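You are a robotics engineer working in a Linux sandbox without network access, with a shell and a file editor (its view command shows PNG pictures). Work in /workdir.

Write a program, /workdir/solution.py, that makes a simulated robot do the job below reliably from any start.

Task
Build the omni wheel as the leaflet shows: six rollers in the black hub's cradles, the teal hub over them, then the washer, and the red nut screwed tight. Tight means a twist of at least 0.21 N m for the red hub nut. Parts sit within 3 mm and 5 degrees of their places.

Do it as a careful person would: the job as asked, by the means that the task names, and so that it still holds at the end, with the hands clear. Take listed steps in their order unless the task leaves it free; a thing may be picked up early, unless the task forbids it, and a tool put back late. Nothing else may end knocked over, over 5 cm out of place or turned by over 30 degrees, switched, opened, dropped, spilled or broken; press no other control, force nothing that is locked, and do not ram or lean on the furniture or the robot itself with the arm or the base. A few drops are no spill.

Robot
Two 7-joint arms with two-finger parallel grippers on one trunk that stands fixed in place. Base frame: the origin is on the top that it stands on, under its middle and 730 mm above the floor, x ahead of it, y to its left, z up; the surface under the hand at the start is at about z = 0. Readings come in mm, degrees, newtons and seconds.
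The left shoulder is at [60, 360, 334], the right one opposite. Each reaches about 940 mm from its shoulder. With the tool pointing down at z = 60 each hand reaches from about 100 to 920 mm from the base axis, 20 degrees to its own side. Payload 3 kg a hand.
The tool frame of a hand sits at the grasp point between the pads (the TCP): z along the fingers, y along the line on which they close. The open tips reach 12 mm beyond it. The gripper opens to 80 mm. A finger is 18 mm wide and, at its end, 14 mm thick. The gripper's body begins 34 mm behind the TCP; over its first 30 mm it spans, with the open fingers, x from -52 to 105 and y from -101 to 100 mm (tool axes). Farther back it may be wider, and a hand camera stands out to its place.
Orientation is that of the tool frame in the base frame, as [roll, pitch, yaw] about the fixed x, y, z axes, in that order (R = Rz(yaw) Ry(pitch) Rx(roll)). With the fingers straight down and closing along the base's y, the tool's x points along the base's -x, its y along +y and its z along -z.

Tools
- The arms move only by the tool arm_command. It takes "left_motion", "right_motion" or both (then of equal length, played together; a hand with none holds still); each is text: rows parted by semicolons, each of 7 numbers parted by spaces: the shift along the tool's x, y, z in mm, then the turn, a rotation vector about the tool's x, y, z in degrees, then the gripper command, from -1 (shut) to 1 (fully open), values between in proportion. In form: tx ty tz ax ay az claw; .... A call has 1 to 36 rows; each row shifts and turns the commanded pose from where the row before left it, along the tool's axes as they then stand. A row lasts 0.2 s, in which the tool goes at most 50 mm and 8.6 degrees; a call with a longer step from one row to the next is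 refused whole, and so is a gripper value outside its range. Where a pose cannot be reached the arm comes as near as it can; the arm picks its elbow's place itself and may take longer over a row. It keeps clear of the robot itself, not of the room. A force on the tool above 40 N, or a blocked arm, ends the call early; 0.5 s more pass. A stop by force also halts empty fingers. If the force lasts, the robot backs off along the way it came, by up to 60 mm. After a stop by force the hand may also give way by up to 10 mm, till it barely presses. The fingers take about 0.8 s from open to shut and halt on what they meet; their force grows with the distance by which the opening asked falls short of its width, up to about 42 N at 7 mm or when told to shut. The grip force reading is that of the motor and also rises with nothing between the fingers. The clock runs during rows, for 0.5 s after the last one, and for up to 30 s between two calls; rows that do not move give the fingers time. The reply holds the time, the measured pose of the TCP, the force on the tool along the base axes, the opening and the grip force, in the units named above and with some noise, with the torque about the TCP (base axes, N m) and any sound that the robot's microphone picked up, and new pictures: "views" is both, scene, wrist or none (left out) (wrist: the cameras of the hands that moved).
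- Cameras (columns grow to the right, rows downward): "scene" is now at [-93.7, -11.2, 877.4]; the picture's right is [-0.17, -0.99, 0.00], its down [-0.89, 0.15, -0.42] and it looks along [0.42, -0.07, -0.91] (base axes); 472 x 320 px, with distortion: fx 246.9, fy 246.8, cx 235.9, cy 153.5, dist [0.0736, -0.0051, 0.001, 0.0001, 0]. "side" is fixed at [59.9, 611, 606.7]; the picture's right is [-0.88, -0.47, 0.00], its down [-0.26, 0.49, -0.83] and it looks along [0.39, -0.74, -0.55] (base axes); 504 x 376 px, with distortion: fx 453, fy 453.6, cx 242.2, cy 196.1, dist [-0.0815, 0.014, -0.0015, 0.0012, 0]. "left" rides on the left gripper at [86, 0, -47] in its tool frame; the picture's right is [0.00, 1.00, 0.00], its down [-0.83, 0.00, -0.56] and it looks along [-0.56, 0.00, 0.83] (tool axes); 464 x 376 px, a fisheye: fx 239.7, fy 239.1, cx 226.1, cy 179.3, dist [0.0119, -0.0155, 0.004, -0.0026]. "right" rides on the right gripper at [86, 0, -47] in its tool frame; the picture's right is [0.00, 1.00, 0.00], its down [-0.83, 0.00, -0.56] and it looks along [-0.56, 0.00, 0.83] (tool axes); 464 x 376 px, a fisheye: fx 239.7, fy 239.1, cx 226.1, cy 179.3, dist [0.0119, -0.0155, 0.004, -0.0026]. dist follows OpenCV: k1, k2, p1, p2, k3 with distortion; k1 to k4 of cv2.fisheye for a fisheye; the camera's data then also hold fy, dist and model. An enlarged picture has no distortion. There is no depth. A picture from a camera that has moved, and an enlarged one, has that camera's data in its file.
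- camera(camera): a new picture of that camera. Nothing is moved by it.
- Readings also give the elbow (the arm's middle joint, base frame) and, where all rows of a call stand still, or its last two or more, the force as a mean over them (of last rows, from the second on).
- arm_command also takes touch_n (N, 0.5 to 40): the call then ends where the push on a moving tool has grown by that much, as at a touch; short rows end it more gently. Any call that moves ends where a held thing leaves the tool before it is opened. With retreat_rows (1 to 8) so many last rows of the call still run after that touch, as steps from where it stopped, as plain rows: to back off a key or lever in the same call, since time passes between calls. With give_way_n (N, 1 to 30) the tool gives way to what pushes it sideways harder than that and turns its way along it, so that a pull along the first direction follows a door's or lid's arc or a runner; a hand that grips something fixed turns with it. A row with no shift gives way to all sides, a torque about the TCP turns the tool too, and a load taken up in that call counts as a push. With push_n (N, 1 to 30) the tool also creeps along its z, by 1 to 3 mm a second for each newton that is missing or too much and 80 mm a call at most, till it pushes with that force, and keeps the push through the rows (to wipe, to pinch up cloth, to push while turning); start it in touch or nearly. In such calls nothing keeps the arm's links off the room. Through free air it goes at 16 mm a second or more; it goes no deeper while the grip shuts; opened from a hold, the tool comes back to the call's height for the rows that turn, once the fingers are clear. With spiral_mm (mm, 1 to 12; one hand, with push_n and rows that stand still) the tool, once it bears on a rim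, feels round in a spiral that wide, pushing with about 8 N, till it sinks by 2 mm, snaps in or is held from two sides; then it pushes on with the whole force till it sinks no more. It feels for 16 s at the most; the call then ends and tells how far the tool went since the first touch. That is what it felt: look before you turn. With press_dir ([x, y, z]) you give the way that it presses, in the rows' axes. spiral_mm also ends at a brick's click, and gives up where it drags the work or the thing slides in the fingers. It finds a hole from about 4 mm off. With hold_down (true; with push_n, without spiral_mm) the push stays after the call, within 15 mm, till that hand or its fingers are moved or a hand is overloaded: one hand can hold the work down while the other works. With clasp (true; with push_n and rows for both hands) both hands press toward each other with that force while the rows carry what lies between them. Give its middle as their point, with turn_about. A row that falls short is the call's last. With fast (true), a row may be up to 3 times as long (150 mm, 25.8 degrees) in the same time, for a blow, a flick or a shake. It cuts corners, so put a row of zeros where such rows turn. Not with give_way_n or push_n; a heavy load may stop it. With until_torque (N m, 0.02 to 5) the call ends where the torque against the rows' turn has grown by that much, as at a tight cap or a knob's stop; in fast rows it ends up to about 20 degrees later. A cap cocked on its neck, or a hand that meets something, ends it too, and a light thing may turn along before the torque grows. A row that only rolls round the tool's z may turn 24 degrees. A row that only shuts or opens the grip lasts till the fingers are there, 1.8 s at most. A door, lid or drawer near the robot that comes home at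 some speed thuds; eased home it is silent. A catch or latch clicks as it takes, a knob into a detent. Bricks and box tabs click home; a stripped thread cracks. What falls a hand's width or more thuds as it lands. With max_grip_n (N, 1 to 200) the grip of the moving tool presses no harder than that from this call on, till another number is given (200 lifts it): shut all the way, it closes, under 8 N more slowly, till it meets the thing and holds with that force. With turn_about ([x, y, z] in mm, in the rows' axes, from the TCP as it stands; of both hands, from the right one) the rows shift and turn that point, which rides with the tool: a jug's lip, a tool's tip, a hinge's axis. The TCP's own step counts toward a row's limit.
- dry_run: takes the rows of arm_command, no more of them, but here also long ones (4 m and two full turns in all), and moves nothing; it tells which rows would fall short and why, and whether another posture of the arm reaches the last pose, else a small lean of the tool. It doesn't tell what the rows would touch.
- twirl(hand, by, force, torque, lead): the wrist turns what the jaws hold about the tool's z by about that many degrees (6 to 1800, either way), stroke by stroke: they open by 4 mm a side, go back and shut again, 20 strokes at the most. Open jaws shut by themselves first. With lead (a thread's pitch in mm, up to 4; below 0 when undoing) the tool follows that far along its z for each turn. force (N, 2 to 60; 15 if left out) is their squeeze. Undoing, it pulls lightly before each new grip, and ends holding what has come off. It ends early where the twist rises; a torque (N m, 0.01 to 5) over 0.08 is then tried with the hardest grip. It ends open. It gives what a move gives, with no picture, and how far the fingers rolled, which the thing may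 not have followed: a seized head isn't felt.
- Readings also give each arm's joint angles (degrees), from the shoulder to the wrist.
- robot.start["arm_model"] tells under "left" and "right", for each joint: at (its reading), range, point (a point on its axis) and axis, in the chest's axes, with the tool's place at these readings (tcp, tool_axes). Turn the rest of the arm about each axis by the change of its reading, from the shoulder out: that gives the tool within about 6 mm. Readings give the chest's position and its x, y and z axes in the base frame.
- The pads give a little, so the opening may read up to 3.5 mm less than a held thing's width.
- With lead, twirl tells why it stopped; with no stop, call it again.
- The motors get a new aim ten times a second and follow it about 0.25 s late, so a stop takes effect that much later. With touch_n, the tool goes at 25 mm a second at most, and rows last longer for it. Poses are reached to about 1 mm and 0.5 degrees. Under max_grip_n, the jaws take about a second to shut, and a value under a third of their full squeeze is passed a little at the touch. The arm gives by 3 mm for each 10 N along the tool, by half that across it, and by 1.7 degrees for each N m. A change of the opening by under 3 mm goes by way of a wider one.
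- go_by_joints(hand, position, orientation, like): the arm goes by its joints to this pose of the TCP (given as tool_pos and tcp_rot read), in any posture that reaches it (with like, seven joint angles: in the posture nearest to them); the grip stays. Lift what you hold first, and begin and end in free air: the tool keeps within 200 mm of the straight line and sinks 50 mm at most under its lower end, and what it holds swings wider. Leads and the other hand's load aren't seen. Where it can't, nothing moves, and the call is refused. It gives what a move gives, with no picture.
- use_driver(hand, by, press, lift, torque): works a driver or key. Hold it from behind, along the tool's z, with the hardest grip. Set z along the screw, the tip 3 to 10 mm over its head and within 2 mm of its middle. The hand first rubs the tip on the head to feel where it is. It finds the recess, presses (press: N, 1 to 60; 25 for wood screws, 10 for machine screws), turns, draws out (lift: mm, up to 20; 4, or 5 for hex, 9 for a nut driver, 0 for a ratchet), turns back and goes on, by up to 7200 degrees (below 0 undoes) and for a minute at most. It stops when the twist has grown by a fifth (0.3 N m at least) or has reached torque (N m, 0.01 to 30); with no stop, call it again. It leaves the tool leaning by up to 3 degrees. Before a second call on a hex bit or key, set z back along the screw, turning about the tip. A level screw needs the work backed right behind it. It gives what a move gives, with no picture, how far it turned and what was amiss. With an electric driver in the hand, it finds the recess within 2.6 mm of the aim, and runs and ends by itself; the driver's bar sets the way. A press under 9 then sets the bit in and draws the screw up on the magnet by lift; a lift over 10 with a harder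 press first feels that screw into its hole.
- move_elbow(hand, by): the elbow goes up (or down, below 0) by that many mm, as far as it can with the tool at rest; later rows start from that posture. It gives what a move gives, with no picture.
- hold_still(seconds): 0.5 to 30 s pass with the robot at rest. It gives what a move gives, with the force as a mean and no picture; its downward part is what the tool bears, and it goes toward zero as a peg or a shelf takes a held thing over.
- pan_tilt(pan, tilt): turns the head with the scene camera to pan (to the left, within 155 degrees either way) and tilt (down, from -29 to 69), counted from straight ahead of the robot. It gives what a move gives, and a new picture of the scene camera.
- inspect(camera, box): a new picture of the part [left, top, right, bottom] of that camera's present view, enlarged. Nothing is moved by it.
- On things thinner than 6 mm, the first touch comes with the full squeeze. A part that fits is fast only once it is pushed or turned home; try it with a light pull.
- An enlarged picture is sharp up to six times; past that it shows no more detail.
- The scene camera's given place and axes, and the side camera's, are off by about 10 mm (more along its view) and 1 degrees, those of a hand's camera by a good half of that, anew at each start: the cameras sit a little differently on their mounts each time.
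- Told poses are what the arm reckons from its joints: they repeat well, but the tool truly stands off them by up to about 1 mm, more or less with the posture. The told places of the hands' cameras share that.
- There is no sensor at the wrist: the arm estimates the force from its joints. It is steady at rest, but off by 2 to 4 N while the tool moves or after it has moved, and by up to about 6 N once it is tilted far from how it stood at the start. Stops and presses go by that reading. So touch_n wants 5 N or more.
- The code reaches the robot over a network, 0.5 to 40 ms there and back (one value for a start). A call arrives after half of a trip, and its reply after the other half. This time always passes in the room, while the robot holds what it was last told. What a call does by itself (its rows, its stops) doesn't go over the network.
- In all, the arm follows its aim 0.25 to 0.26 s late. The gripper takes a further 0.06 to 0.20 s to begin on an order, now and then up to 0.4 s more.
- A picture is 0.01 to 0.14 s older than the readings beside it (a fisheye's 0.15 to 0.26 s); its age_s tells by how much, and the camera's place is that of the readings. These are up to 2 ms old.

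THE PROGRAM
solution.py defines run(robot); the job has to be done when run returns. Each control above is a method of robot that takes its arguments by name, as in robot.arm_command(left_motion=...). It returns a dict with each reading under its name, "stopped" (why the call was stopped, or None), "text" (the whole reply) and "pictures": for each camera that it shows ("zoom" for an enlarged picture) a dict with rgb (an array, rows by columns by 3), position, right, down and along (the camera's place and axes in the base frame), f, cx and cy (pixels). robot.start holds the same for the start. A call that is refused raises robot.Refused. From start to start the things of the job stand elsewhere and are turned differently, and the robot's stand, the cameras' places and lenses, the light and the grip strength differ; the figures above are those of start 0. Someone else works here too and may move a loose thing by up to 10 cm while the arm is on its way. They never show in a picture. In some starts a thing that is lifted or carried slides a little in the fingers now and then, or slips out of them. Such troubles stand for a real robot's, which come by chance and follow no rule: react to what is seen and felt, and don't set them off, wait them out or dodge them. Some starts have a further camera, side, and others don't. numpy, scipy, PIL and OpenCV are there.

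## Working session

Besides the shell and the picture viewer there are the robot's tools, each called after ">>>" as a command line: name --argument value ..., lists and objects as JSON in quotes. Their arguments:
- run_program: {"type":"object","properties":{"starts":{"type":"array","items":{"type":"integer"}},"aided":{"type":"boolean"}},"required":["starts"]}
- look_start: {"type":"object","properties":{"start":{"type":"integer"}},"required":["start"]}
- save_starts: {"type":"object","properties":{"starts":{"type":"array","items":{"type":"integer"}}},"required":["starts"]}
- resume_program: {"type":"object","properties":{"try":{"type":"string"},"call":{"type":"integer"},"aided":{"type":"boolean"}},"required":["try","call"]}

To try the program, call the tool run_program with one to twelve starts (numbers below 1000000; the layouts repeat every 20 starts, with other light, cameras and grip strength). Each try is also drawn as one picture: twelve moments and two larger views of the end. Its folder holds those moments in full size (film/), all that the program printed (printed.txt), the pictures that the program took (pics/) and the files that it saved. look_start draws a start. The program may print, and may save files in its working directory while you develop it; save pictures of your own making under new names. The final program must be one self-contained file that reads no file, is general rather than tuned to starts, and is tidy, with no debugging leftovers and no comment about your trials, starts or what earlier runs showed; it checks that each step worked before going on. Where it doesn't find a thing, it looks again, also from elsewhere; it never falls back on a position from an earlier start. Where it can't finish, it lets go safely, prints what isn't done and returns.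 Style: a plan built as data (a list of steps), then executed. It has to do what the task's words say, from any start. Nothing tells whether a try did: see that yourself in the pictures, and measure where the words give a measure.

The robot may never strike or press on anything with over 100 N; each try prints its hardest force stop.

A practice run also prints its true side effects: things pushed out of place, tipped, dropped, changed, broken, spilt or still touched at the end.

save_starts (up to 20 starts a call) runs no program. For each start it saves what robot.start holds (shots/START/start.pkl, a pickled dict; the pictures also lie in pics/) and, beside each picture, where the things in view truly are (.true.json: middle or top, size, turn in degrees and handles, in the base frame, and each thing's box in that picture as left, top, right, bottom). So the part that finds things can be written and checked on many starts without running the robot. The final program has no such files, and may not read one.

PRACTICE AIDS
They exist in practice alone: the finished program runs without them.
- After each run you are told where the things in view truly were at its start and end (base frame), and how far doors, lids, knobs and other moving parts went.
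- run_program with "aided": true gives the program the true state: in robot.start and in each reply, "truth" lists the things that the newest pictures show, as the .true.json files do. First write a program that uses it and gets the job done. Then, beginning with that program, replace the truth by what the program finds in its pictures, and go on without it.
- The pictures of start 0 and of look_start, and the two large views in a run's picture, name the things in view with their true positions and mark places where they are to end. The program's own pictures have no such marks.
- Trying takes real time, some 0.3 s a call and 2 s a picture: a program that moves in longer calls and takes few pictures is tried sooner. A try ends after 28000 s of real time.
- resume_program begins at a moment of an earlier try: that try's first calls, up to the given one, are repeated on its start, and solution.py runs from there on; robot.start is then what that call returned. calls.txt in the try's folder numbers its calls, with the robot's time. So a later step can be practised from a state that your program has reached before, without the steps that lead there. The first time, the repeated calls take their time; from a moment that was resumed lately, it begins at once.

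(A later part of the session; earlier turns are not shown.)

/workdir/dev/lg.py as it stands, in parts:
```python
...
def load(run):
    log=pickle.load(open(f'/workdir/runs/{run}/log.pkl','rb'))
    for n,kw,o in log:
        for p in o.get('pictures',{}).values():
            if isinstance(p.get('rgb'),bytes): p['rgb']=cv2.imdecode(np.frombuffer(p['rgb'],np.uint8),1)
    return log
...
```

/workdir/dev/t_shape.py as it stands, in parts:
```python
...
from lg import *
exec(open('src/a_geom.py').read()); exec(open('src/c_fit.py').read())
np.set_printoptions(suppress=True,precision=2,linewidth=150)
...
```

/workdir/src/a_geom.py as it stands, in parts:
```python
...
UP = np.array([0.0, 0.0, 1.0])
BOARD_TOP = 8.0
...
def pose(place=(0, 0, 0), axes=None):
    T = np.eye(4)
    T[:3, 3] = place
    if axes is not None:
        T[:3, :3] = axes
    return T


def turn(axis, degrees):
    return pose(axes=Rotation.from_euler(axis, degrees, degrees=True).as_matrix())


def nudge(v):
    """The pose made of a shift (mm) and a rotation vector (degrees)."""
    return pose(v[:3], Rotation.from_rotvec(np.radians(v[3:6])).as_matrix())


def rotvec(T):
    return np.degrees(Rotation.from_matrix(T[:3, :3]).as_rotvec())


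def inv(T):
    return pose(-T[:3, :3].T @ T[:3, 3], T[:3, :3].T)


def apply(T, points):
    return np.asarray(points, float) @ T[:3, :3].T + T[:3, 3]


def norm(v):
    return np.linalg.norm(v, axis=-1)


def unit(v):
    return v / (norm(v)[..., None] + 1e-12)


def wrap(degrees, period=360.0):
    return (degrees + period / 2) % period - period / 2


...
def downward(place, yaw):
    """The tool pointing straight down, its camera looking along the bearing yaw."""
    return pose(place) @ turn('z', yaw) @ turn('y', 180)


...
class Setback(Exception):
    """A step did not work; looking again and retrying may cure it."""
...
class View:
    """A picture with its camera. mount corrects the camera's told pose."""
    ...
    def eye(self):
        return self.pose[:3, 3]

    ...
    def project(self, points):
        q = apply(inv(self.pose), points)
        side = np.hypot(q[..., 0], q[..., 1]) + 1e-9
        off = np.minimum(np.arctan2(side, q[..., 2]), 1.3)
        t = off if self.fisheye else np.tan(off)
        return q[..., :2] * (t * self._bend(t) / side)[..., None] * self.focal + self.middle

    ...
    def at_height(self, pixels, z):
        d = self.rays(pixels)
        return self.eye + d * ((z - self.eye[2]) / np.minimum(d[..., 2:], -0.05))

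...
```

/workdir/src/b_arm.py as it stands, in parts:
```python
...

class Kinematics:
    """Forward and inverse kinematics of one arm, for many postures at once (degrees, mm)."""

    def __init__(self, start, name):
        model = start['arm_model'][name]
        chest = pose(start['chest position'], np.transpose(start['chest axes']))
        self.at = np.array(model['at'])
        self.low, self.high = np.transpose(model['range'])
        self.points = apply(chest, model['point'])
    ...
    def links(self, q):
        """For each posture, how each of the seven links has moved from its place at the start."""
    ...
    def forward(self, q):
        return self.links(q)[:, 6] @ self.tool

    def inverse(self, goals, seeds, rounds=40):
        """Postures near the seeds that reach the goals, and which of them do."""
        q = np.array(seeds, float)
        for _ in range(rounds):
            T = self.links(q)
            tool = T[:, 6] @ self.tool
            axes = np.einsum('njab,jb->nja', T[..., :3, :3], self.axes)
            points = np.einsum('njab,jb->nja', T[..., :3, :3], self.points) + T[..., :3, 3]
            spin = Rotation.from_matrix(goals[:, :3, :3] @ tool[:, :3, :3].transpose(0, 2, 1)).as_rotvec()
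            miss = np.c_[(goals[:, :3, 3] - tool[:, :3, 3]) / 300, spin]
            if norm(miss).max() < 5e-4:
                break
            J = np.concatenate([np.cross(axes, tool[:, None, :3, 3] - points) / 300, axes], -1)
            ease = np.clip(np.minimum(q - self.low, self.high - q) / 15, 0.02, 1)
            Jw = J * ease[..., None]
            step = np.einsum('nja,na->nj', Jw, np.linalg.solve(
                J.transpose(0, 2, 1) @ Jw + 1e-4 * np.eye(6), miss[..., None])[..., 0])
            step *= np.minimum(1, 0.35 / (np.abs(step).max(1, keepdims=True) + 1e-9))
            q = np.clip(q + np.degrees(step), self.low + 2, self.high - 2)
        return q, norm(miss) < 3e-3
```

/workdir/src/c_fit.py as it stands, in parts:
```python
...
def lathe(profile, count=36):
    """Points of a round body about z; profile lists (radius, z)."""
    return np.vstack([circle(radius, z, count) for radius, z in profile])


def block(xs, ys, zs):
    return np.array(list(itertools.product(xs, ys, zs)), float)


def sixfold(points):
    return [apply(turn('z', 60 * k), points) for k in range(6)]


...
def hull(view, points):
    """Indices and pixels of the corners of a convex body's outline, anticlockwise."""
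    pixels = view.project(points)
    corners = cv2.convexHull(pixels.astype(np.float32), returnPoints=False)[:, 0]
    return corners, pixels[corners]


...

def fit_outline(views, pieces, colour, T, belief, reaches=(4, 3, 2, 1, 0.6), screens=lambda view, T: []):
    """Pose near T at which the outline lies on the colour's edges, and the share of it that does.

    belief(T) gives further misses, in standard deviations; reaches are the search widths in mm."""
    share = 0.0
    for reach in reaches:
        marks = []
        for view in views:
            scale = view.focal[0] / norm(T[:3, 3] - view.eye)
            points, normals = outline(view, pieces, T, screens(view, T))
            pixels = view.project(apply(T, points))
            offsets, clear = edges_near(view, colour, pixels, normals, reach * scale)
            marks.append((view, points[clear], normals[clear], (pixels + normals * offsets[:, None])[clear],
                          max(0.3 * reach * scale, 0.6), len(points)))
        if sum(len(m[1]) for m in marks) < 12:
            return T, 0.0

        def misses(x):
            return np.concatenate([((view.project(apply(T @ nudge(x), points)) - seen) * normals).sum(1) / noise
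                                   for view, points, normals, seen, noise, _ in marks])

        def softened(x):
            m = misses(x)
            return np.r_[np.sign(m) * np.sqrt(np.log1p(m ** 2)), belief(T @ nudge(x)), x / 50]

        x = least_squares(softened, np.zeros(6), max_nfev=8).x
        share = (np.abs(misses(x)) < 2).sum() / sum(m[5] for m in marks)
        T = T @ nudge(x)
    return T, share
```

View /workdir/pics/m1.png

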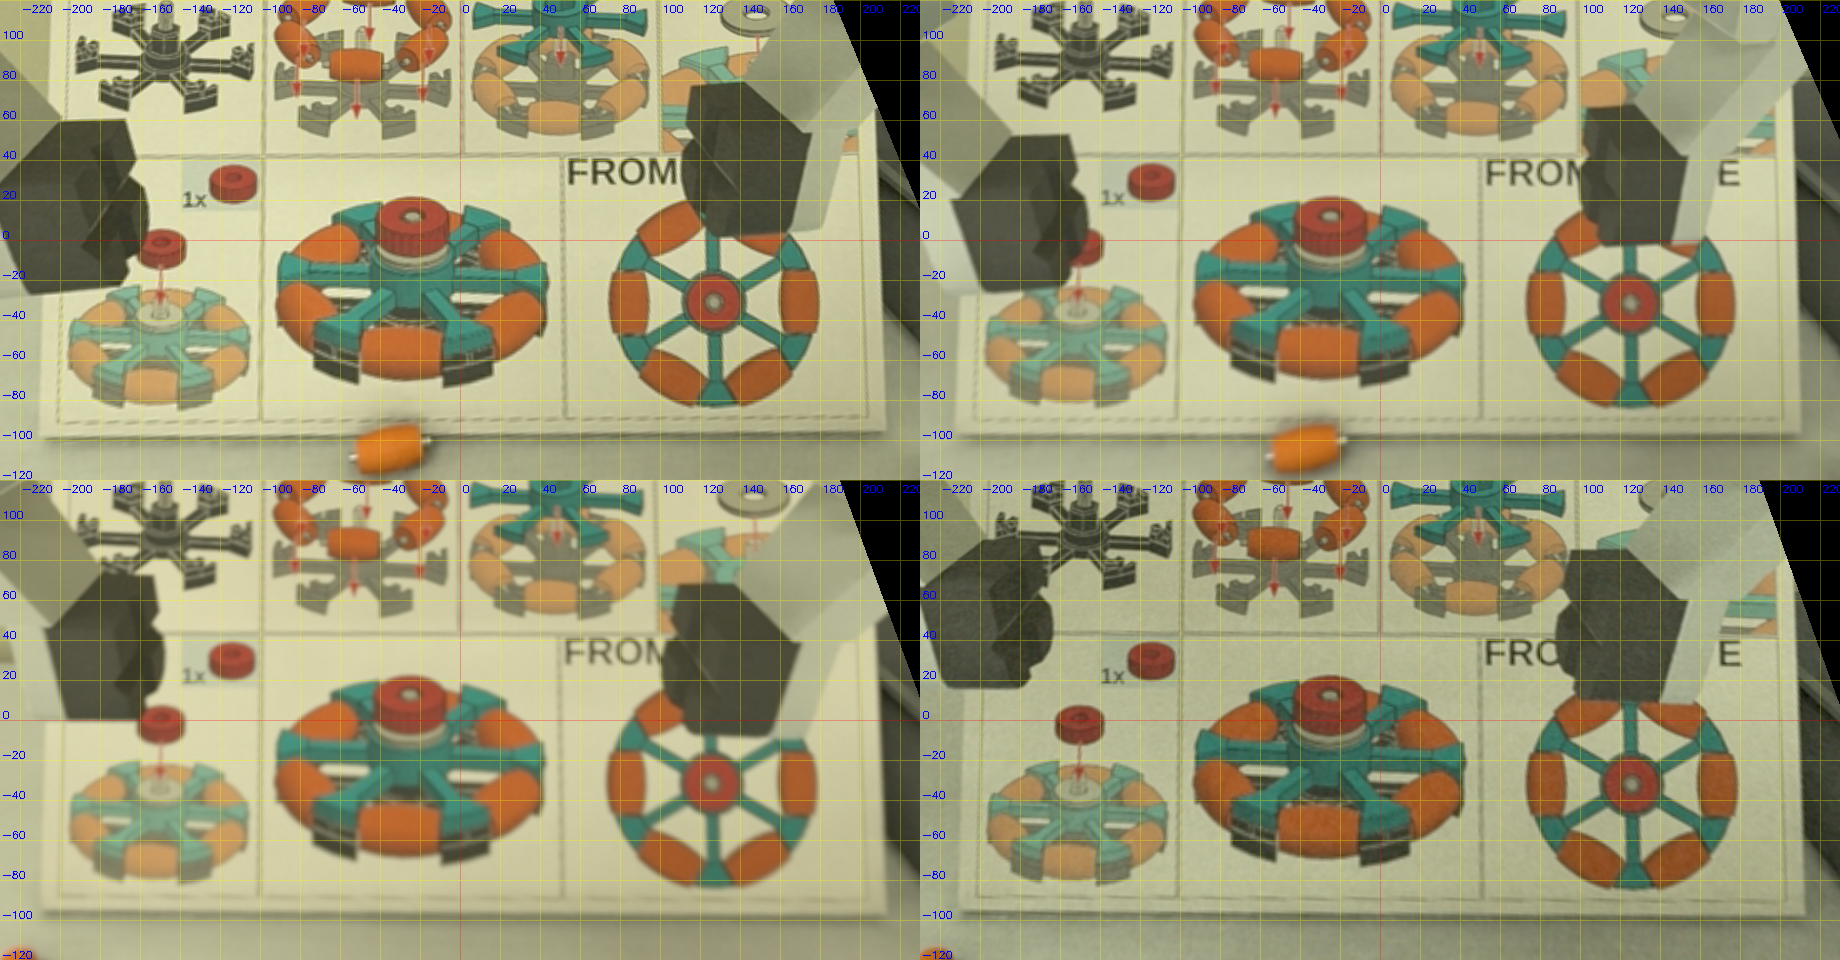

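```bash
cd /workdir; python3 - <<'E'
s=open('src/c_fit.py').read()
old=s[s.index('        def misses(x):'):]
new='''        def misses(x):
            return np.concatenate([(((view.project(apply(T @ nudge(x), points)) - seen) * normals).sum(1) + x[6]) / noise
                                   for view, points, normals, seen, noise, _ in marks])

        def softened(x):
            return np.r_[soft(misses(x)), belief(T @ nudge(x)), x[:6] / 50, x[6] / 0.3]

        x = least_squares(softened, np.zeros(7), max_nfev=8).x
        share = (np.abs(misses(x)) < 2).sum() / sum(m[5] for m in marks)
        T = T @ nudge(x)
    return T, share


def silhouette(view, bodies, swell=0):
    """Mask of the convex bodies in the picture, grown by swell pixels."""
    mask = np.zeros(view.rgb.shape[:2], np.uint8)
    for body in bodies:
        corners = np.clip(hull(view, body)[1], -4000, 4000)
        cv2.fillConvexPoly(mask, np.round(corners * 8).astype(np.int32), 1, shift=3)
    return cv2.dilate(mask, np.ones((2 * swell + 1,) * 2, np.uint8)) > 0


def slide_onto(view, pieces, T, score):
    """How well the shape matches a score picture at best, and its pose moved level to that spot."""
    shrink = min(1.0, 1.5 * norm(T[:3, 3] - view.eye) / view.focal[0])
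    shape, score = (cv2.resize(image.astype(np.float32), None, fx=shrink, fy=shrink, interpolation=cv2.INTER_AREA)
                    for image in (silhouette(view, [apply(T, piece) for piece in pieces]), score))
    rim = cv2.dilate(shape, np.ones((7, 7), np.uint8)) - shape
    if shape.sum() < 10 or rim.sum() < 10:
        return 0.0, T
    x, y, w, h = cv2.boundingRect((rim + shape > 0).astype(np.uint8))
    stencil = (shape / shape.sum() - 0.6 * rim / rim.sum())[y:y + h, x:x + w]
    match = cv2.matchTemplate(np.pad(score, ((h // 2,), (w // 2,))), stencil, cv2.TM_CCORR)
    _, best, _, (u, v) = cv2.minMaxLoc(match)
    pixel = view.project(T[:3, 3]) + np.array([u - w // 2 - x, v - h // 2 - y]) / shrink
    return best, pose(view.at_height(pixel, T[2, 3]), T[:3, :3])
'''
s=s.replace(old,new)
s=s.replace('''def fit_outline(''','''def soft(misses):
    """Misses tamed so that the large ones count little."""
    return np.sign(misses) * np.sqrt(np.log1p(misses ** 2))


def fit_outline(''')
open('src/c_fit.py','w').write(s)

s=open('src/b_arm.py').read()
i=s.index('    def inverse')
s=s[:i]+'''    def bones(self, q):
        """Shoulder, elbow, wrist and flange of one posture."""
        T = self.links(q)[0]
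        return np.array([apply(T[j], self.points[j]) for j in (1, 3, 5, 6)])

    def inverse(self, goals, seeds):
        """Postures near the seeds that reach the goals with the upper arm untwisted, and which of them do."""
        q, goals = np.array(seeds, float), np.array(goals)
        for _ in range(30):
            T = self.links(q)
            tool = T[:, 6] @ self.tool
            axes = np.einsum('njab,jb->nja', T[..., :3, :3], self.axes)
            points = np.einsum('njab,jb->nja', T[..., :3, :3], self.points) + T[..., :3, 3]
            spin = Rotation.from_matrix(goals[:, :3, :3] @ tool[:, :3, :3].transpose(0, 2, 1)).as_rotvec()
            miss = np.c_[(goals[:, :3, 3] - tool[:, :3, 3]) / 300, spin]
            if norm(miss).max() < 5e-4:
                break
            J = np.concatenate([np.cross(axes, tool[:, None, :3, 3] - points) / 300, axes], -1)
            J[:, 2] = 0
            step = np.einsum('nja,na->nj', J, np.linalg.solve(
                J.transpose(0, 2, 1) @ J + 1e-4 * np.eye(6), miss[..., None])[..., 0])
            step *= np.minimum(1, 0.4 / (np.abs(step).max(1, keepdims=True) + 1e-9))
            q = np.clip(q + np.degrees(step), self.low + JOINT_MARGIN, self.high - JOINT_MARGIN)
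        return q, norm(miss) < 3e-3

    def solve(self, goals):
        """Elbow-up postures for the goals, and a cost for each: infinite where there is none."""
        goals = np.array(goals)
        seeds = np.tile([0.0, 15, 0, 120, 0, 135, 0], (len(goals), 1))
        out = goals[:, :3, 3] - 200 * goals[:, :3, 2] - self.points[1]
        seeds[:, 0] = np.degrees(np.arctan2(out[:, 1], out[:, 0])) * self.axes[0, 2]
        left = self.forward(seeds)[:, :3, :3].transpose(0, 2, 1) @ goals[:, :3, :3]
        roll = np.degrees(np.arctan2(left[:, 1, 0] - left[:, 0, 1], left[:, 0, 0] + left[:, 1, 1]))
        middle = (self.low[6] + self.high[6]) / 2
        seeds[:, 6] = middle + wrap(roll * np.sign(self.axes[6] @ self.tool[:3, 2]) - middle)
        q, reached = self.inverse(goals, seeds)
        cramp = np.clip(1 - np.minimum(q - self.low, self.high - q) / 30, 0, None).sum(1)
        return q, np.where(reached, 2 * cramp + np.abs(q[:, 4]) / 60, np.inf)
'''
s=s.replace('''class Kinematics:''','''JOINT_MARGIN = 7.0


class Kinematics:''')
open('src/b_arm.py','w').write(s)
E
cat > src/b_hand.py <<'E'


# ---------------------------------------------------------------- the hands

SIDES = {'left': 1, 'right': -1}
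TIP = 12.0
SQUEEZE = 18.0


def backed(T, by):
    return T @ pose([0, 0, -by])


def steps_between(A, B, shift, swing):
    """Evenly spaced poses after A up to B, at most shift mm and swing degrees apart."""
    way, spin = B[:3, 3] - A[:3, 3], rotvec(inv(A) @ B)
    count = max(1, math.ceil(max(norm(way) / shift, norm(spin) / swing)))
    return [pose(way * s) @ A @ nudge([0, 0, 0, *(spin * s)]) for s in np.arange(1, count + 1) / count]


def apart(A, B):
    """Distance and angle between two poses."""
    return norm(A[:3, 3] - B[:3, 3]), norm(rotvec(inv(A) @ B))


class Hand:
    """One arm with its gripper and its camera."""

    def __init__(self, robot, name, readings):
        self.robot, self.name, self.readings = robot, name, readings
        self.side = SIDES[name]
        self.arm = Kinematics(robot.start, name)
        self.claw = min(self.opening / 40 - 1, 1)
        self.lens = robot.start['pictures'][name]
        self.camera_on_tool = inv(self.tool) @ View(self.lens).told
        self.mount = np.eye(4)
        self.calibrated = False

    def read(self, what):
        return self.readings[f'{self.name}_{what}']

    @property
    def tool(self):
        return pose(self.read('tool_pos'), Rotation.from_euler('xyz', self.read('tcp_rot'), degrees=True).as_matrix())

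    @property
    def opening(self):
        return self.read('opening')

    @property
    def posture(self):
        return np.array(self.read('joint angles'))

    def order(self, control, **arguments):
        reply = getattr(self.robot, control)(**arguments)
        self.readings.update(reply)
        return reply

    def rows(self, poses):
        steps = [inv(A) @ B for A, B in zip([self.tool] + poses, poses)]
        return [[*S[:3, 3], *rotvec(S), self.claw] for S in steps]

    def rest(self, count=2):
        return [[0] * 6 + [self.claw]] * count

    def motion(self, rows):
        return {f'{self.name}_motion': '; '.join(' '.join(f'{v:.3f}' for v in row) for row in rows)}

    def play(self, rows, **options):
        """Runs the rows; tells why they were stopped, or None."""
        for i in range(0, len(rows), 36):
            stopped = self.order('arm_command', **self.motion(rows[i:i + 36]), **options)['stopped']
            if stopped:
                return stopped
        return None

    def follow(self, path, pace=25.0, **options):
        """Moves through the poses of path; tells why it was stopped, or None."""
        poses = [self.tool]
        for T in path:
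            poses += steps_between(poses[-1], T, pace, 8.0)
        return self.play(self.rows(poses[1:]) + self.rest(), **options)

    def move(self, path, pace=25.0):
        """Moves through free air and checks that it arrives."""
        stopped = self.follow(path, pace)
        off, askew = apart(self.tool, path[-1])
        if stopped or off > 4 or askew > 3:
            raise Setback(f'the {self.name} hand did not arrive ({stopped or "out of reach"})')

    def settle(self, T):
        """Takes out the last fraction of a millimetre."""
        for _ in range(4):
            off, askew = apart(self.tool, T)
            if off < 0.25 and askew < 0.4:
                break
            self.move([T], 10)

    def in_reach(self, path):
        """Whether the robot itself finds the whole path within reach."""
        corners = [path[i] for i in np.unique(np.linspace(0, len(path) - 1, 30).round().astype(int))]
        return 'fall short' not in self.robot.dry_run(**self.motion(self.rows(corners)))['text']

    def jump(self, T):
        """Goes by joints to a pose high in free air, taking up the elbow-up posture."""
        angles = Rotation.from_matrix(T[:3, :3]).as_euler('xyz', degrees=True)
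        reply = self.order('go_by_joints', hand=self.name, position=T[:3, 3].tolist(),
                           orientation=angles.tolist(), like=self.arm.solve([T])[0][0].tolist())
        self.play(self.rest())
        if reply['stopped'] or apart(self.tool, T)[0] > 10:
            raise Setback(f'the {self.name} arm did not arrive ({reply["stopped"]})')

    def open(self, width):
        self.claw = float(np.clip(width / 40 - 1, -1, 1))
        self.play(self.rest(4))

    def shut(self):
        self.claw = -1.0
        self.play(self.rest(5), max_grip_n=SQUEEZE)

    def fingers(self):
        """The two fingers as convex bodies, where they are now."""
        return [apply(self.tool, np.vstack([block((-9, 9), (0, 14.5), (TIP, -6)), block((-10, 10), (0, 26), (-22, -34))])
                      * [1, side, 1] + [0, side * self.opening / 2, 0]) for side in (1, -1)]

    def view(self):
        return View(self.robot.camera(camera=self.name)['pictures'][self.name], self.mount)

    def zoom(self, points):
        """An enlarged picture that takes in the given points."""
        camera = View(self.lens)
        camera.pose = self.tool @ self.camera_on_tool @ self.mount
        pixels = camera.project(points)
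        size = np.array(camera.rgb.shape[1::-1])
        middle, half = (pixels.max(0) + pixels.min(0)) / 2, max(np.ptp(pixels, axis=0).max() / 2, 38)
        low, high = np.clip(middle - half, 0, size - 40), np.clip(middle + half, 40, size)
        reply = self.robot.inspect(camera=self.name, box=[int(v) for v in (*low, *high)])
        return View(reply['pictures']['zoom'], self.mount)
E
cat > src/d_world.py <<'E'


# ---------------------------------------------------------------- solids and clearance

def box(xs, ys, zs, rounding=0.0):
    """A solid: its pose, its half sizes and the radius of its upright edges."""
    low, high = np.transpose([xs, ys, zs]).astype(float)
    return pose((low + high) / 2), (high - low) / 2, rounding


def post(x, y, radius, bottom, top):
    return box((x - radius, x + radius), (y - radius, y + radius), (bottom, top), radius)


def rod(a, b, radius):
    a, b = np.array(a, float), np.array(b, float)
    axes = Rotation.align_vectors([unit(b - a)], [UP])[0].as_matrix()
    return pose((a + b) / 2, axes), np.array([radius, radius, norm(b - a) / 2]), radius


def moved(T, solids):
    return [(T @ P, half, rounding) for P, half, rounding in solids]


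def corners_of(solid):
    P, half, _ = solid
    return apply(P, block(*np.c_[-half, half]))


class Obstacles:
    def __init__(self, solids):
        self.back = np.array([inv(P) for P, _, _ in solids])
        self.half = np.array([half for _, half, _ in solids])
        self.rounding = np.array([rounding for _, _, rounding in solids])

    def distances(self, points, which=slice(None)):
        back, rounding = self.back[which], self.rounding[which, None]
        over = np.abs(points @ back[:, :3, :3].transpose(0, 2, 1) + back[:, None, :3, 3]) - self.half[which, None]
        beside = beyond_corner(over[..., 0] + rounding, over[..., 1] + rounding) - rounding
        return beyond_corner(beside, over[..., 2])

    def clearance(self, balls, T=np.eye(4)):
        """The least gap to a cloud of balls (x, y, z, radius) at pose T, up to 20 mm."""
        points = apply(T, balls[:, :3])
        middle = points.mean(0)
        near = self.distances(middle[None])[:, 0] < (norm(points - middle) + balls[:, 3]).max() + 20
        return (self.distances(points, near) - balls[:, 3]).min(initial=20.0)


def beyond_corner(a, b):
    return np.hypot(np.maximum(a, 0), np.maximum(b, 0)) + np.minimum(np.maximum(a, b), 0)


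def balls(points, radius):
    return np.c_[points, np.full(len(points), radius)]


def shell(xs, ys, zs, step):
    """Points over the faces of a box."""
    axes = [np.linspace(a, b, math.ceil(abs(b - a) / step) + 1) for a, b in (xs, ys, zs)]
    points = block(*axes)
    return points[((points == points.min(0)) | (points == points.max(0))).any(1)]


FINGER = np.vstack([balls(shell((-9, 9), (0, np.interp(z, (-22, -6), (26, 14.5))), (z, z), 4.9), 0.0 if z > -8 else 1.0)
                    for z in (12, 8, 4, 0, -6, -11, -16, -22, -28)])
PALM = np.vstack([balls(shell((-20, 20), (-101, 101), (-34, -34), 10), 4), balls(shell((-26, 26), (-101, 101), (-55, -115), 30), 6),
                  balls(shell((-52, -31), (-28, 28), (-44, -82), 14), 5), balls(shell((72, 106), (-12, 12), (-49, -83), 17), 5),
                  balls(lathe([(50, -105), (60, -135), (50, -165)], 10), 15)])


def gripper(opening):
    """The gripper as two clouds of balls in the tool frame."""
    finger = FINGER + [0, opening / 2, 0, 0]
    return [np.vstack([finger, finger * [1, -1, 1, 1]]), PALM]


def limbs(bones):
    """Balls along the arm from the elbow to the flange."""
    return np.vstack([balls(np.linspace(bones[1], bones[2], 8), 70), balls(np.linspace(bones[2], bones[3], 3), 62)])


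def arm_solids(hand):
    bones = hand.arm.bones(hand.posture)
    return ([rod(a - 60 * unit(b - a), b + 60 * unit(b - a), 70) for a, b in zip(bones, bones[1:])]
            + moved(hand.tool, [box((-60, 115), (-110, 110), (-210, 20))]))


TRUNK = [post(0, 0, 52, 0, 45), rod((0, 0, 0), (-20, 0, 250), 30), rod((-20, 0, 250), (-140, 0, 900), 35),
         *(solid for y in (-360, 360) for solid in (
             post(60, y, 100, 0, 140), post(60, y, 75, 140, 300), rod((60, y - 125, 334), (60, y + 125, 334), 70)))]

# The kit board and the black hub, about the foot of the hub's axis.
BOARD = box((-108, 92), (-290, 290), (0, BOARD_TOP))
BOARD_PEGS = [post(0, -145, 14.5, 8, 13), post(0, -145, 7.5, 8, 21), post(-38, -245, 4, 8, 16),
              post(40, -245, 10, 8, 17), post(40, -245, 4, 8, 22),
              *(box((x - 3, x + 3), (y - 6.2, y + 6.2), (8, 24)) for x in (-52, -16, 25, 61) for y in (118, 171.4, 225))]
CRADLES = [solid for k in range(6) for solid in moved(turn('z', 60 * k), [
    box((35, 43), (-5, 5), (8, 25)), box((43, 52), (-9.5, 9.5), (8, 25))])]
SPINDLE = [post(0, 0, 15, 8, 13.5), post(0, 0, 12, 8, 21), post(0, 0, 8, 8, 35.5), post(0, 0, 4, 8, 53)]
SPOKES = [solid for k in range(3) for solid in moved(turn('z', 60 * k), [box((-50, 50), (-4.5, 4.5), (8, 14))])]
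WORKSPACE = [box((-900, 900), (-1200, 1200), (-50, 0)), box((400, 900), (-1200, 1200), (0, 1200)),
             box((-110, 900), (640, 1200), (0, 1200))]
WASHER_POST = pose([40, -245, 18.5])

# The leaflet, about the middle of its front foot; LEAFLET_FACE has x to the right and y up the page.
LEAFLET_FACE = turn('y', 26.8) @ pose(axes=np.array([[0, 0, -1], [-1, 0, 0], [0, 1, 0]]))
LEAFLET = moved(LEAFLET_FACE, [box((-211, 211), (2, 300), (-90, 0))])
LEAFLET_FIGURES = [(-150, 97, 11, 9), (-114, 129, 11, 9), (126, 68.5, 52, 52), (-25, 73, 67, 41), (-151, 47, 45, 29)]


# ---------------------------------------------------------------- the parts

Grip = namedtuple('Grip', 'cost hold width')
Part = namedtuple('Part', 'kind pose')


def grips(width, level, bite, least, pitches, offsets, yaws=(0,), cost=0.0):
    """Ways to hold a part across its y axis at the height level, the tips reaching bite beyond it."""
    return [Grip(cost + abs(pitch) / 10 + abs(offset) / 3,
                 pose([offset, 0, TIP - max(least, bite - 9 * abs(math.sin(math.radians(pitch))))])
                 @ turn('y', 180 + pitch) @ turn('z', yaw) @ pose([0, 0, -level]), width)
            for pitch in pitches for offset in offsets for yaw in yaws]


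def tilted(tilts, headings):
    return [turn('z', heading) @ turn('y', tilt) for tilt in tilts for heading in headings]


class Kind:
    """What is known of a part. In its own frame it lies flat, with its middle at the origin."""

    def __init__(self, name, colour, pieces, solids, axis, turns, attitudes, grips, seats, pins=()):
        self.name, self.colour, self.pieces, self.solids, self.axis = name, colour, pieces, solids, axis
        self.turns, self.attitudes, self.grips, self.seats, self.pins = np.array(turns), attitudes, grips, seats, pins
        self.points = np.vstack(pieces)
        self.radius = norm(self.points).max()
        self.balls = balls(np.vstack([self.points[::3], *pins]), 1.0)

    def bodies(self, T):
        return [apply(T, piece) for piece in self.pieces]


ROLLER = Kind(
    'roller', orange,
    [apply(turn('y', 90), lathe([(9.65 - 2.2 * (z / 14.7) ** 2, z) for z in np.linspace(-14.7, 14.7, 9)]))],
    [rod((-14.7, 0, 0), (14.7, 0, 0), 9.5), rod((-19.5, 0, 0), (19.5, 0, 0), 2)], 0,
    [turn('z', flip) @ turn('x', spin) for flip in (0, 180) for spin in range(-180, 180, 4)],
    tilted([0], range(0, 180, 15)) + tilted([35], range(0, 360, 30)),
    grips(19, 0, 4, 3, range(-40, 41, 10), (0, -3, 3, -6, 6, -9, 9)) + grips(39, 0, 4, 4, [0], (0, -5, 5), [90], 5),
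    [turn('z', 30 + 60 * k) @ pose([41, 0, 21]) @ turn('z', 90) for k in range(6)],
    [block((14.7 * end, 19.5 * end), (-2, 2), (-2, 2)) for end in (1, -1)])
TEAL_HUB = Kind(
    'teal hub', teal,
    [lathe([(15.3, -7.5), (15.3, 7.5)]), *sixfold(block((12, 37.5), (-3.05, 3.05), (-7.5, -1.2))),
     *sixfold(np.vstack([block([x], (-w, w), (-5.3, -1.5)) for x, w in ((36.5, 3.1), (49.5, 10), (50.5, 0.1))]))],
    [post(0, 0, 15, -7.5, 7.5), *(s for k in range(6) for s in moved(turn('z', 60 * k), [
        box((0, 40), (-3, 3), (-7.5, -1)), box((39, 51), (-10, 10), (-7.5, -1))]))], 2,
    [turn('z', 60 * k) for k in range(6)], tilted([0], range(0, 60, 6)),
    grips(30, 4.5, 4, 0, range(-30, 31, 10), (0, -4, 4), (0, 15, 30, 45)), [pose([0, 0, 28.5])])
WASHER = Kind(
    'washer', steel, [lathe([(14, -1.5), (14, 1.5)])], [post(0, 0, 14, -1.5, 1.5)], 2,
    [turn('z', spin) for spin in range(0, 360, 15)], [np.eye(4)],
    grips(28, 0, 3.5, 2.5, range(-20, 21, 10), [0]) + grips(28, 0, 1, 1, [0], (0, -4, 4), cost=2), [pose([0, 0, 37.5])])
NUT = Kind(
    'nut', red, [lathe([(12.9, -3.9), (13.6, -3.2), (13.6, 5.8), (12.9, 6.5)]), lathe([(8.5, -6.5), (8.5, -3.9)])],
    [post(0, 0, 14, -6.5, 6.5)], 2,
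    [turn('z', spin) for spin in range(0, 360, 15)], [np.eye(4)] + tilted((20, 40), range(0, 360, 45)),
    grips(28, 1.5, 4.5, 2, range(-50, 51, 10), (0, -4, 4)), [pose([0, 0, 45.5])])
E
cat > /tmp/t.py <<'E'
import sys,time,pickle
from collections import namedtuple
for f in ('a_geom','b_arm','b_hand','c_fit','d_world'): exec(open(f'src/{f}.py').read())
np.set_printoptions(suppress=True,precision=1,linewidth=150)
st=pickle.load(open('shots/0/start.pkl','rb'))
print(len(FINGER),len(PALM),LEAFLET_FACE)
for n in SIDES:
    K=Kinematics(st,n); s=SIDES[n]
    G=[downward([400,360*s,520],-90*s)]+[downward([hx+75,hy+30*s,350],0)@turn('y',26) for hx in (228,328) for hy in (-70,130)]+[downward([328,0,30],y) for y in range(0,360,45)]+[downward([60+r,360*s,z],0) for r in (290,310,330,350,750,780) for z in (15,120)]
    t=time.time(); q,c=K.solve(G); print(time.time()-t)
    for g,a,b in zip(G,q,c): print(g[:3,3],a,round(b,2))
    print(K.bones(q[0]))
O=Obstacles(TRUNK+moved(pose([328,0,0]),[BOARD]+BOARD_PEGS+CRADLES+SPINDLE+SPOKES+WORKSPACE))
t=time.time()
for roll in range(-24,25,4):
    T=pose([328,0,0])@ROLLER.seats[0]@turn('x',roll)@inv(ROLLER.grips[28].hold)
    print(roll,[round(O.clearance(c,T),1) for c in gripper(24)])
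print(time.time()-t, ROLLER.grips[28])
E
python3 /tmp/t.py
```

```text
225 286 [[ 0.   0.5 -0.9  0. ]
 [-1.   0.   0.   0. ]
 [ 0.   0.9  0.5  0. ]
 [ 0.   0.   0.   1. ]]
0.009706974029541016
[400. 360. 520.] [ -0.  -38.    0.  126.4   0.   91.6 -90. ] 0.0
[303. -40. 350.] [ 50.6  -4.8   0.  120.5  20.   82.   44.7] 0.33
[303. 160. 350.] [ 31.  -28.1   0.  142.2  13.1  88.6  28. ] 0.22
[403. -40. 350.] [ 42.8   7.1   0.  105.4  17.4  87.2  38.9] 0.29
[403. 160. 350.] [ 24.8 -12.1   0.  127.2  10.6  88.8  22.3] 0.18
[328.   0.  30.] [ 53.3  22.6   0.  145.    0.   12.4  53.3] 0.07
[328.   0.  30.] [ 53.3  22.6   0.  145.    0.   12.4  98.3] 0.69
[328.   0.  30.] [  53.3   22.6    0.   145.    -0.    12.4 -202. ] inf
[328.   0.  30.] [  53.3   22.6    0.   145.     0.    12.4 -171.7] 0.07
[328.   0.  30.] [  53.3   22.6    0.   145.     0.    12.4 -126.7] 0.07
[328.   0.  30.] [ 53.3  22.6   0.  145.    0.   12.4 -81.7] 0.07
[328.   0.  30.] [ 53.3  22.6   0.  145.    0.   12.4 -36.7] 0.07
[328.   0.  30.] [ 53.3  22.6   0.  145.    0.   12.4   8.3] 0.07
[350. 360.  15.] [ -0.   16.2   0.  167.   -0.   -7.1   0. ] inf
[350. 360. 120.] [ -0.  -18.6   0.  167.    0.   21.9  -0. ] inf
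[370. 360.  15.] [ -0.   17.2   0.  167.   -0.   -4.8   0. ] inf
[370. 360. 120.] [ -0.  -13.    0.  167.    0.   20.4  -0. ] inf
[390. 360.  15.] [ -0.   18.    0.  164.5  -0.1  -2.5   0.1] 1.37
[390. 360. 120.] [ -0.   -9.1   0.  167.    0.   20.2  -0. ] inf
[410. 360.  15.] [ -0.3  18.9   0.  161.2  -1.   -0.2   0.7] 1.16
[410. 360. 120.] [ -0.   -6.    0.  165.3   0.   20.7  -0. ] 1.42
[810. 360.  15.] [-0.  61.8  0.  69.   0.  49.2 -0. ] 0.0
[810. 360. 120.] [-0.  50.6  0.  73.   0.  56.4 -0. ] 0.0
[840. 360.  15.] [-0.  70.4  0.  52.7  0.  56.9 -0. ] 0.09
[840. 360. 120.] [-0.  58.6  0.  58.5  0.  62.9 -0. ] 0.0
[[ 59.9 360.  334. ]
 [-69.5 360.  633.8]
 [311.9 360.1 727. ]
 [400.  360.  620. ]]
0.009150028228759766
[ 400. -360.  520.] [ -0.  -38.    0.  126.4   0.   91.6 -90. ] 0.0
[ 303. -100.  350.] [ 38.2 -21.9   0.  137.2  15.8  85.8  34. ] 0.26
[303. 100. 350.] [ 54.5   3.3   0.  111.1  21.1  82.   48.5] 0.35
[ 403. -100.  350.] [ 31.   -7.3   0.  122.3  13.1  87.7  27.9] 0.22
[403. 100. 350.] [46.7 14.7  0.  95.4 18.6 88.5 43.2] 0.31
[328.   0.  30.] [ 53.3  22.6   0.  145.   -0.   12.5  53.3] 0.07
[328.   0.  30.] [ 53.3  22.6   0.  145.   -0.   12.5   8.3] 0.07
[328.   0.  30.] [ 53.3  22.6   0.  145.   -0.   12.5 -36.7] 0.07
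[328.   0.  30.] [ 53.3  22.6   0.  145.   -0.   12.5 -81.7] 0.07
[328.   0.  30.] [  53.3   22.6    0.   145.    -0.    12.5 -126.7] 0.07
[328.   0.  30.] [  53.3   22.6    0.   145.    -0.    12.5 -171.7] 0.07
[328.   0.  30.] [  53.3   22.6    0.   145.    -0.    12.5 -202. ] inf
[328.   0.  30.] [ 53.3  22.6   0.  145.   -0.   12.5  98.3] 0.69
[ 350. -360.   15.] [  0.   16.1   0.  167.    0.   -7.1  -0. ] inf
[ 350. -360.  120.] [  0.  -18.7   0.  167.    0.   21.9   0. ] inf
[ 370. -360.   15.] [  0.   17.1   0.  167.    0.   -4.8  -0. ] inf
[ 370. -360.  120.] [  0.  -13.1   0.  167.    0.   20.5   0. ] inf
[ 390. -360.   15.] [  0.   17.9   0.  164.5   0.1  -2.4  -0. ] 1.37
[ 390. -360.  120.] [  0.   -9.1   0.  167.   -0.   20.2   0. ] inf
[ 410. -360.   15.] [  0.2  18.9   0.  161.2   0.7  -0.1  -0.5] 1.16
[ 410. -360.  120.] [  0.   -6.    0.  165.3  -0.   20.7   0. ] 1.42
[ 810. -360.   15.] [ 0.  61.8  0.  69.  -0.  49.2  0. ] 0.0
[ 810. -360.  120.] [ 0.  50.6  0.  73.  -0.  56.4  0. ] 0.0
[ 840. -360.   15.] [ 0.  70.4  0.  52.7 -0.  56.9  0. ] 0.09
[ 840. -360.  120.] [ 0.  58.6  0.  58.5 -0.  62.9  0. ] 0.0
[[  59.9 -360.   334. ]
 [ -69.5 -360.   633.9]
 [ 312.  -360.   727.1]
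 [ 400.  -360.   620.1]]
-24 [np.float64(-7.3), np.float64(-6.1)]
-20 [np.float64(-4.5), np.float64(-4.0)]
-16 [np.float64(-4.6), np.float64(-4.9)]
-12 [np.float64(-4.4), np.float64(-1.9)]
-8 [np.float64(-4.2), np.float64(0.9)]
-4 [np.float64(-4.0), np.float64(3.0)]
0 [np.float64(-2.0), np.float64(6.0)]
4 [np.float64(0.3), np.float64(8.9)]
8 [np.float64(2.2), np.float64(11.6)]
12 [np.float64(2.8), np.float64(14.4)]
16 [np.float64(1.9), np.float64(17.5)]
20 [np.float64(0.2), np.float64(20.0)]
24 [np.float64(-1.4), np.float64(14.3)]
0.010561943054199219 Grip(cost=0.0, hold=array([[-1.,  0.,  0.,  0.],
       [ 0.,  1.,  0.,  0.],
       [-0.,  0., -1.,  8.],
       [ 0.,  0.,  0.,  1.]]), width=19)
```

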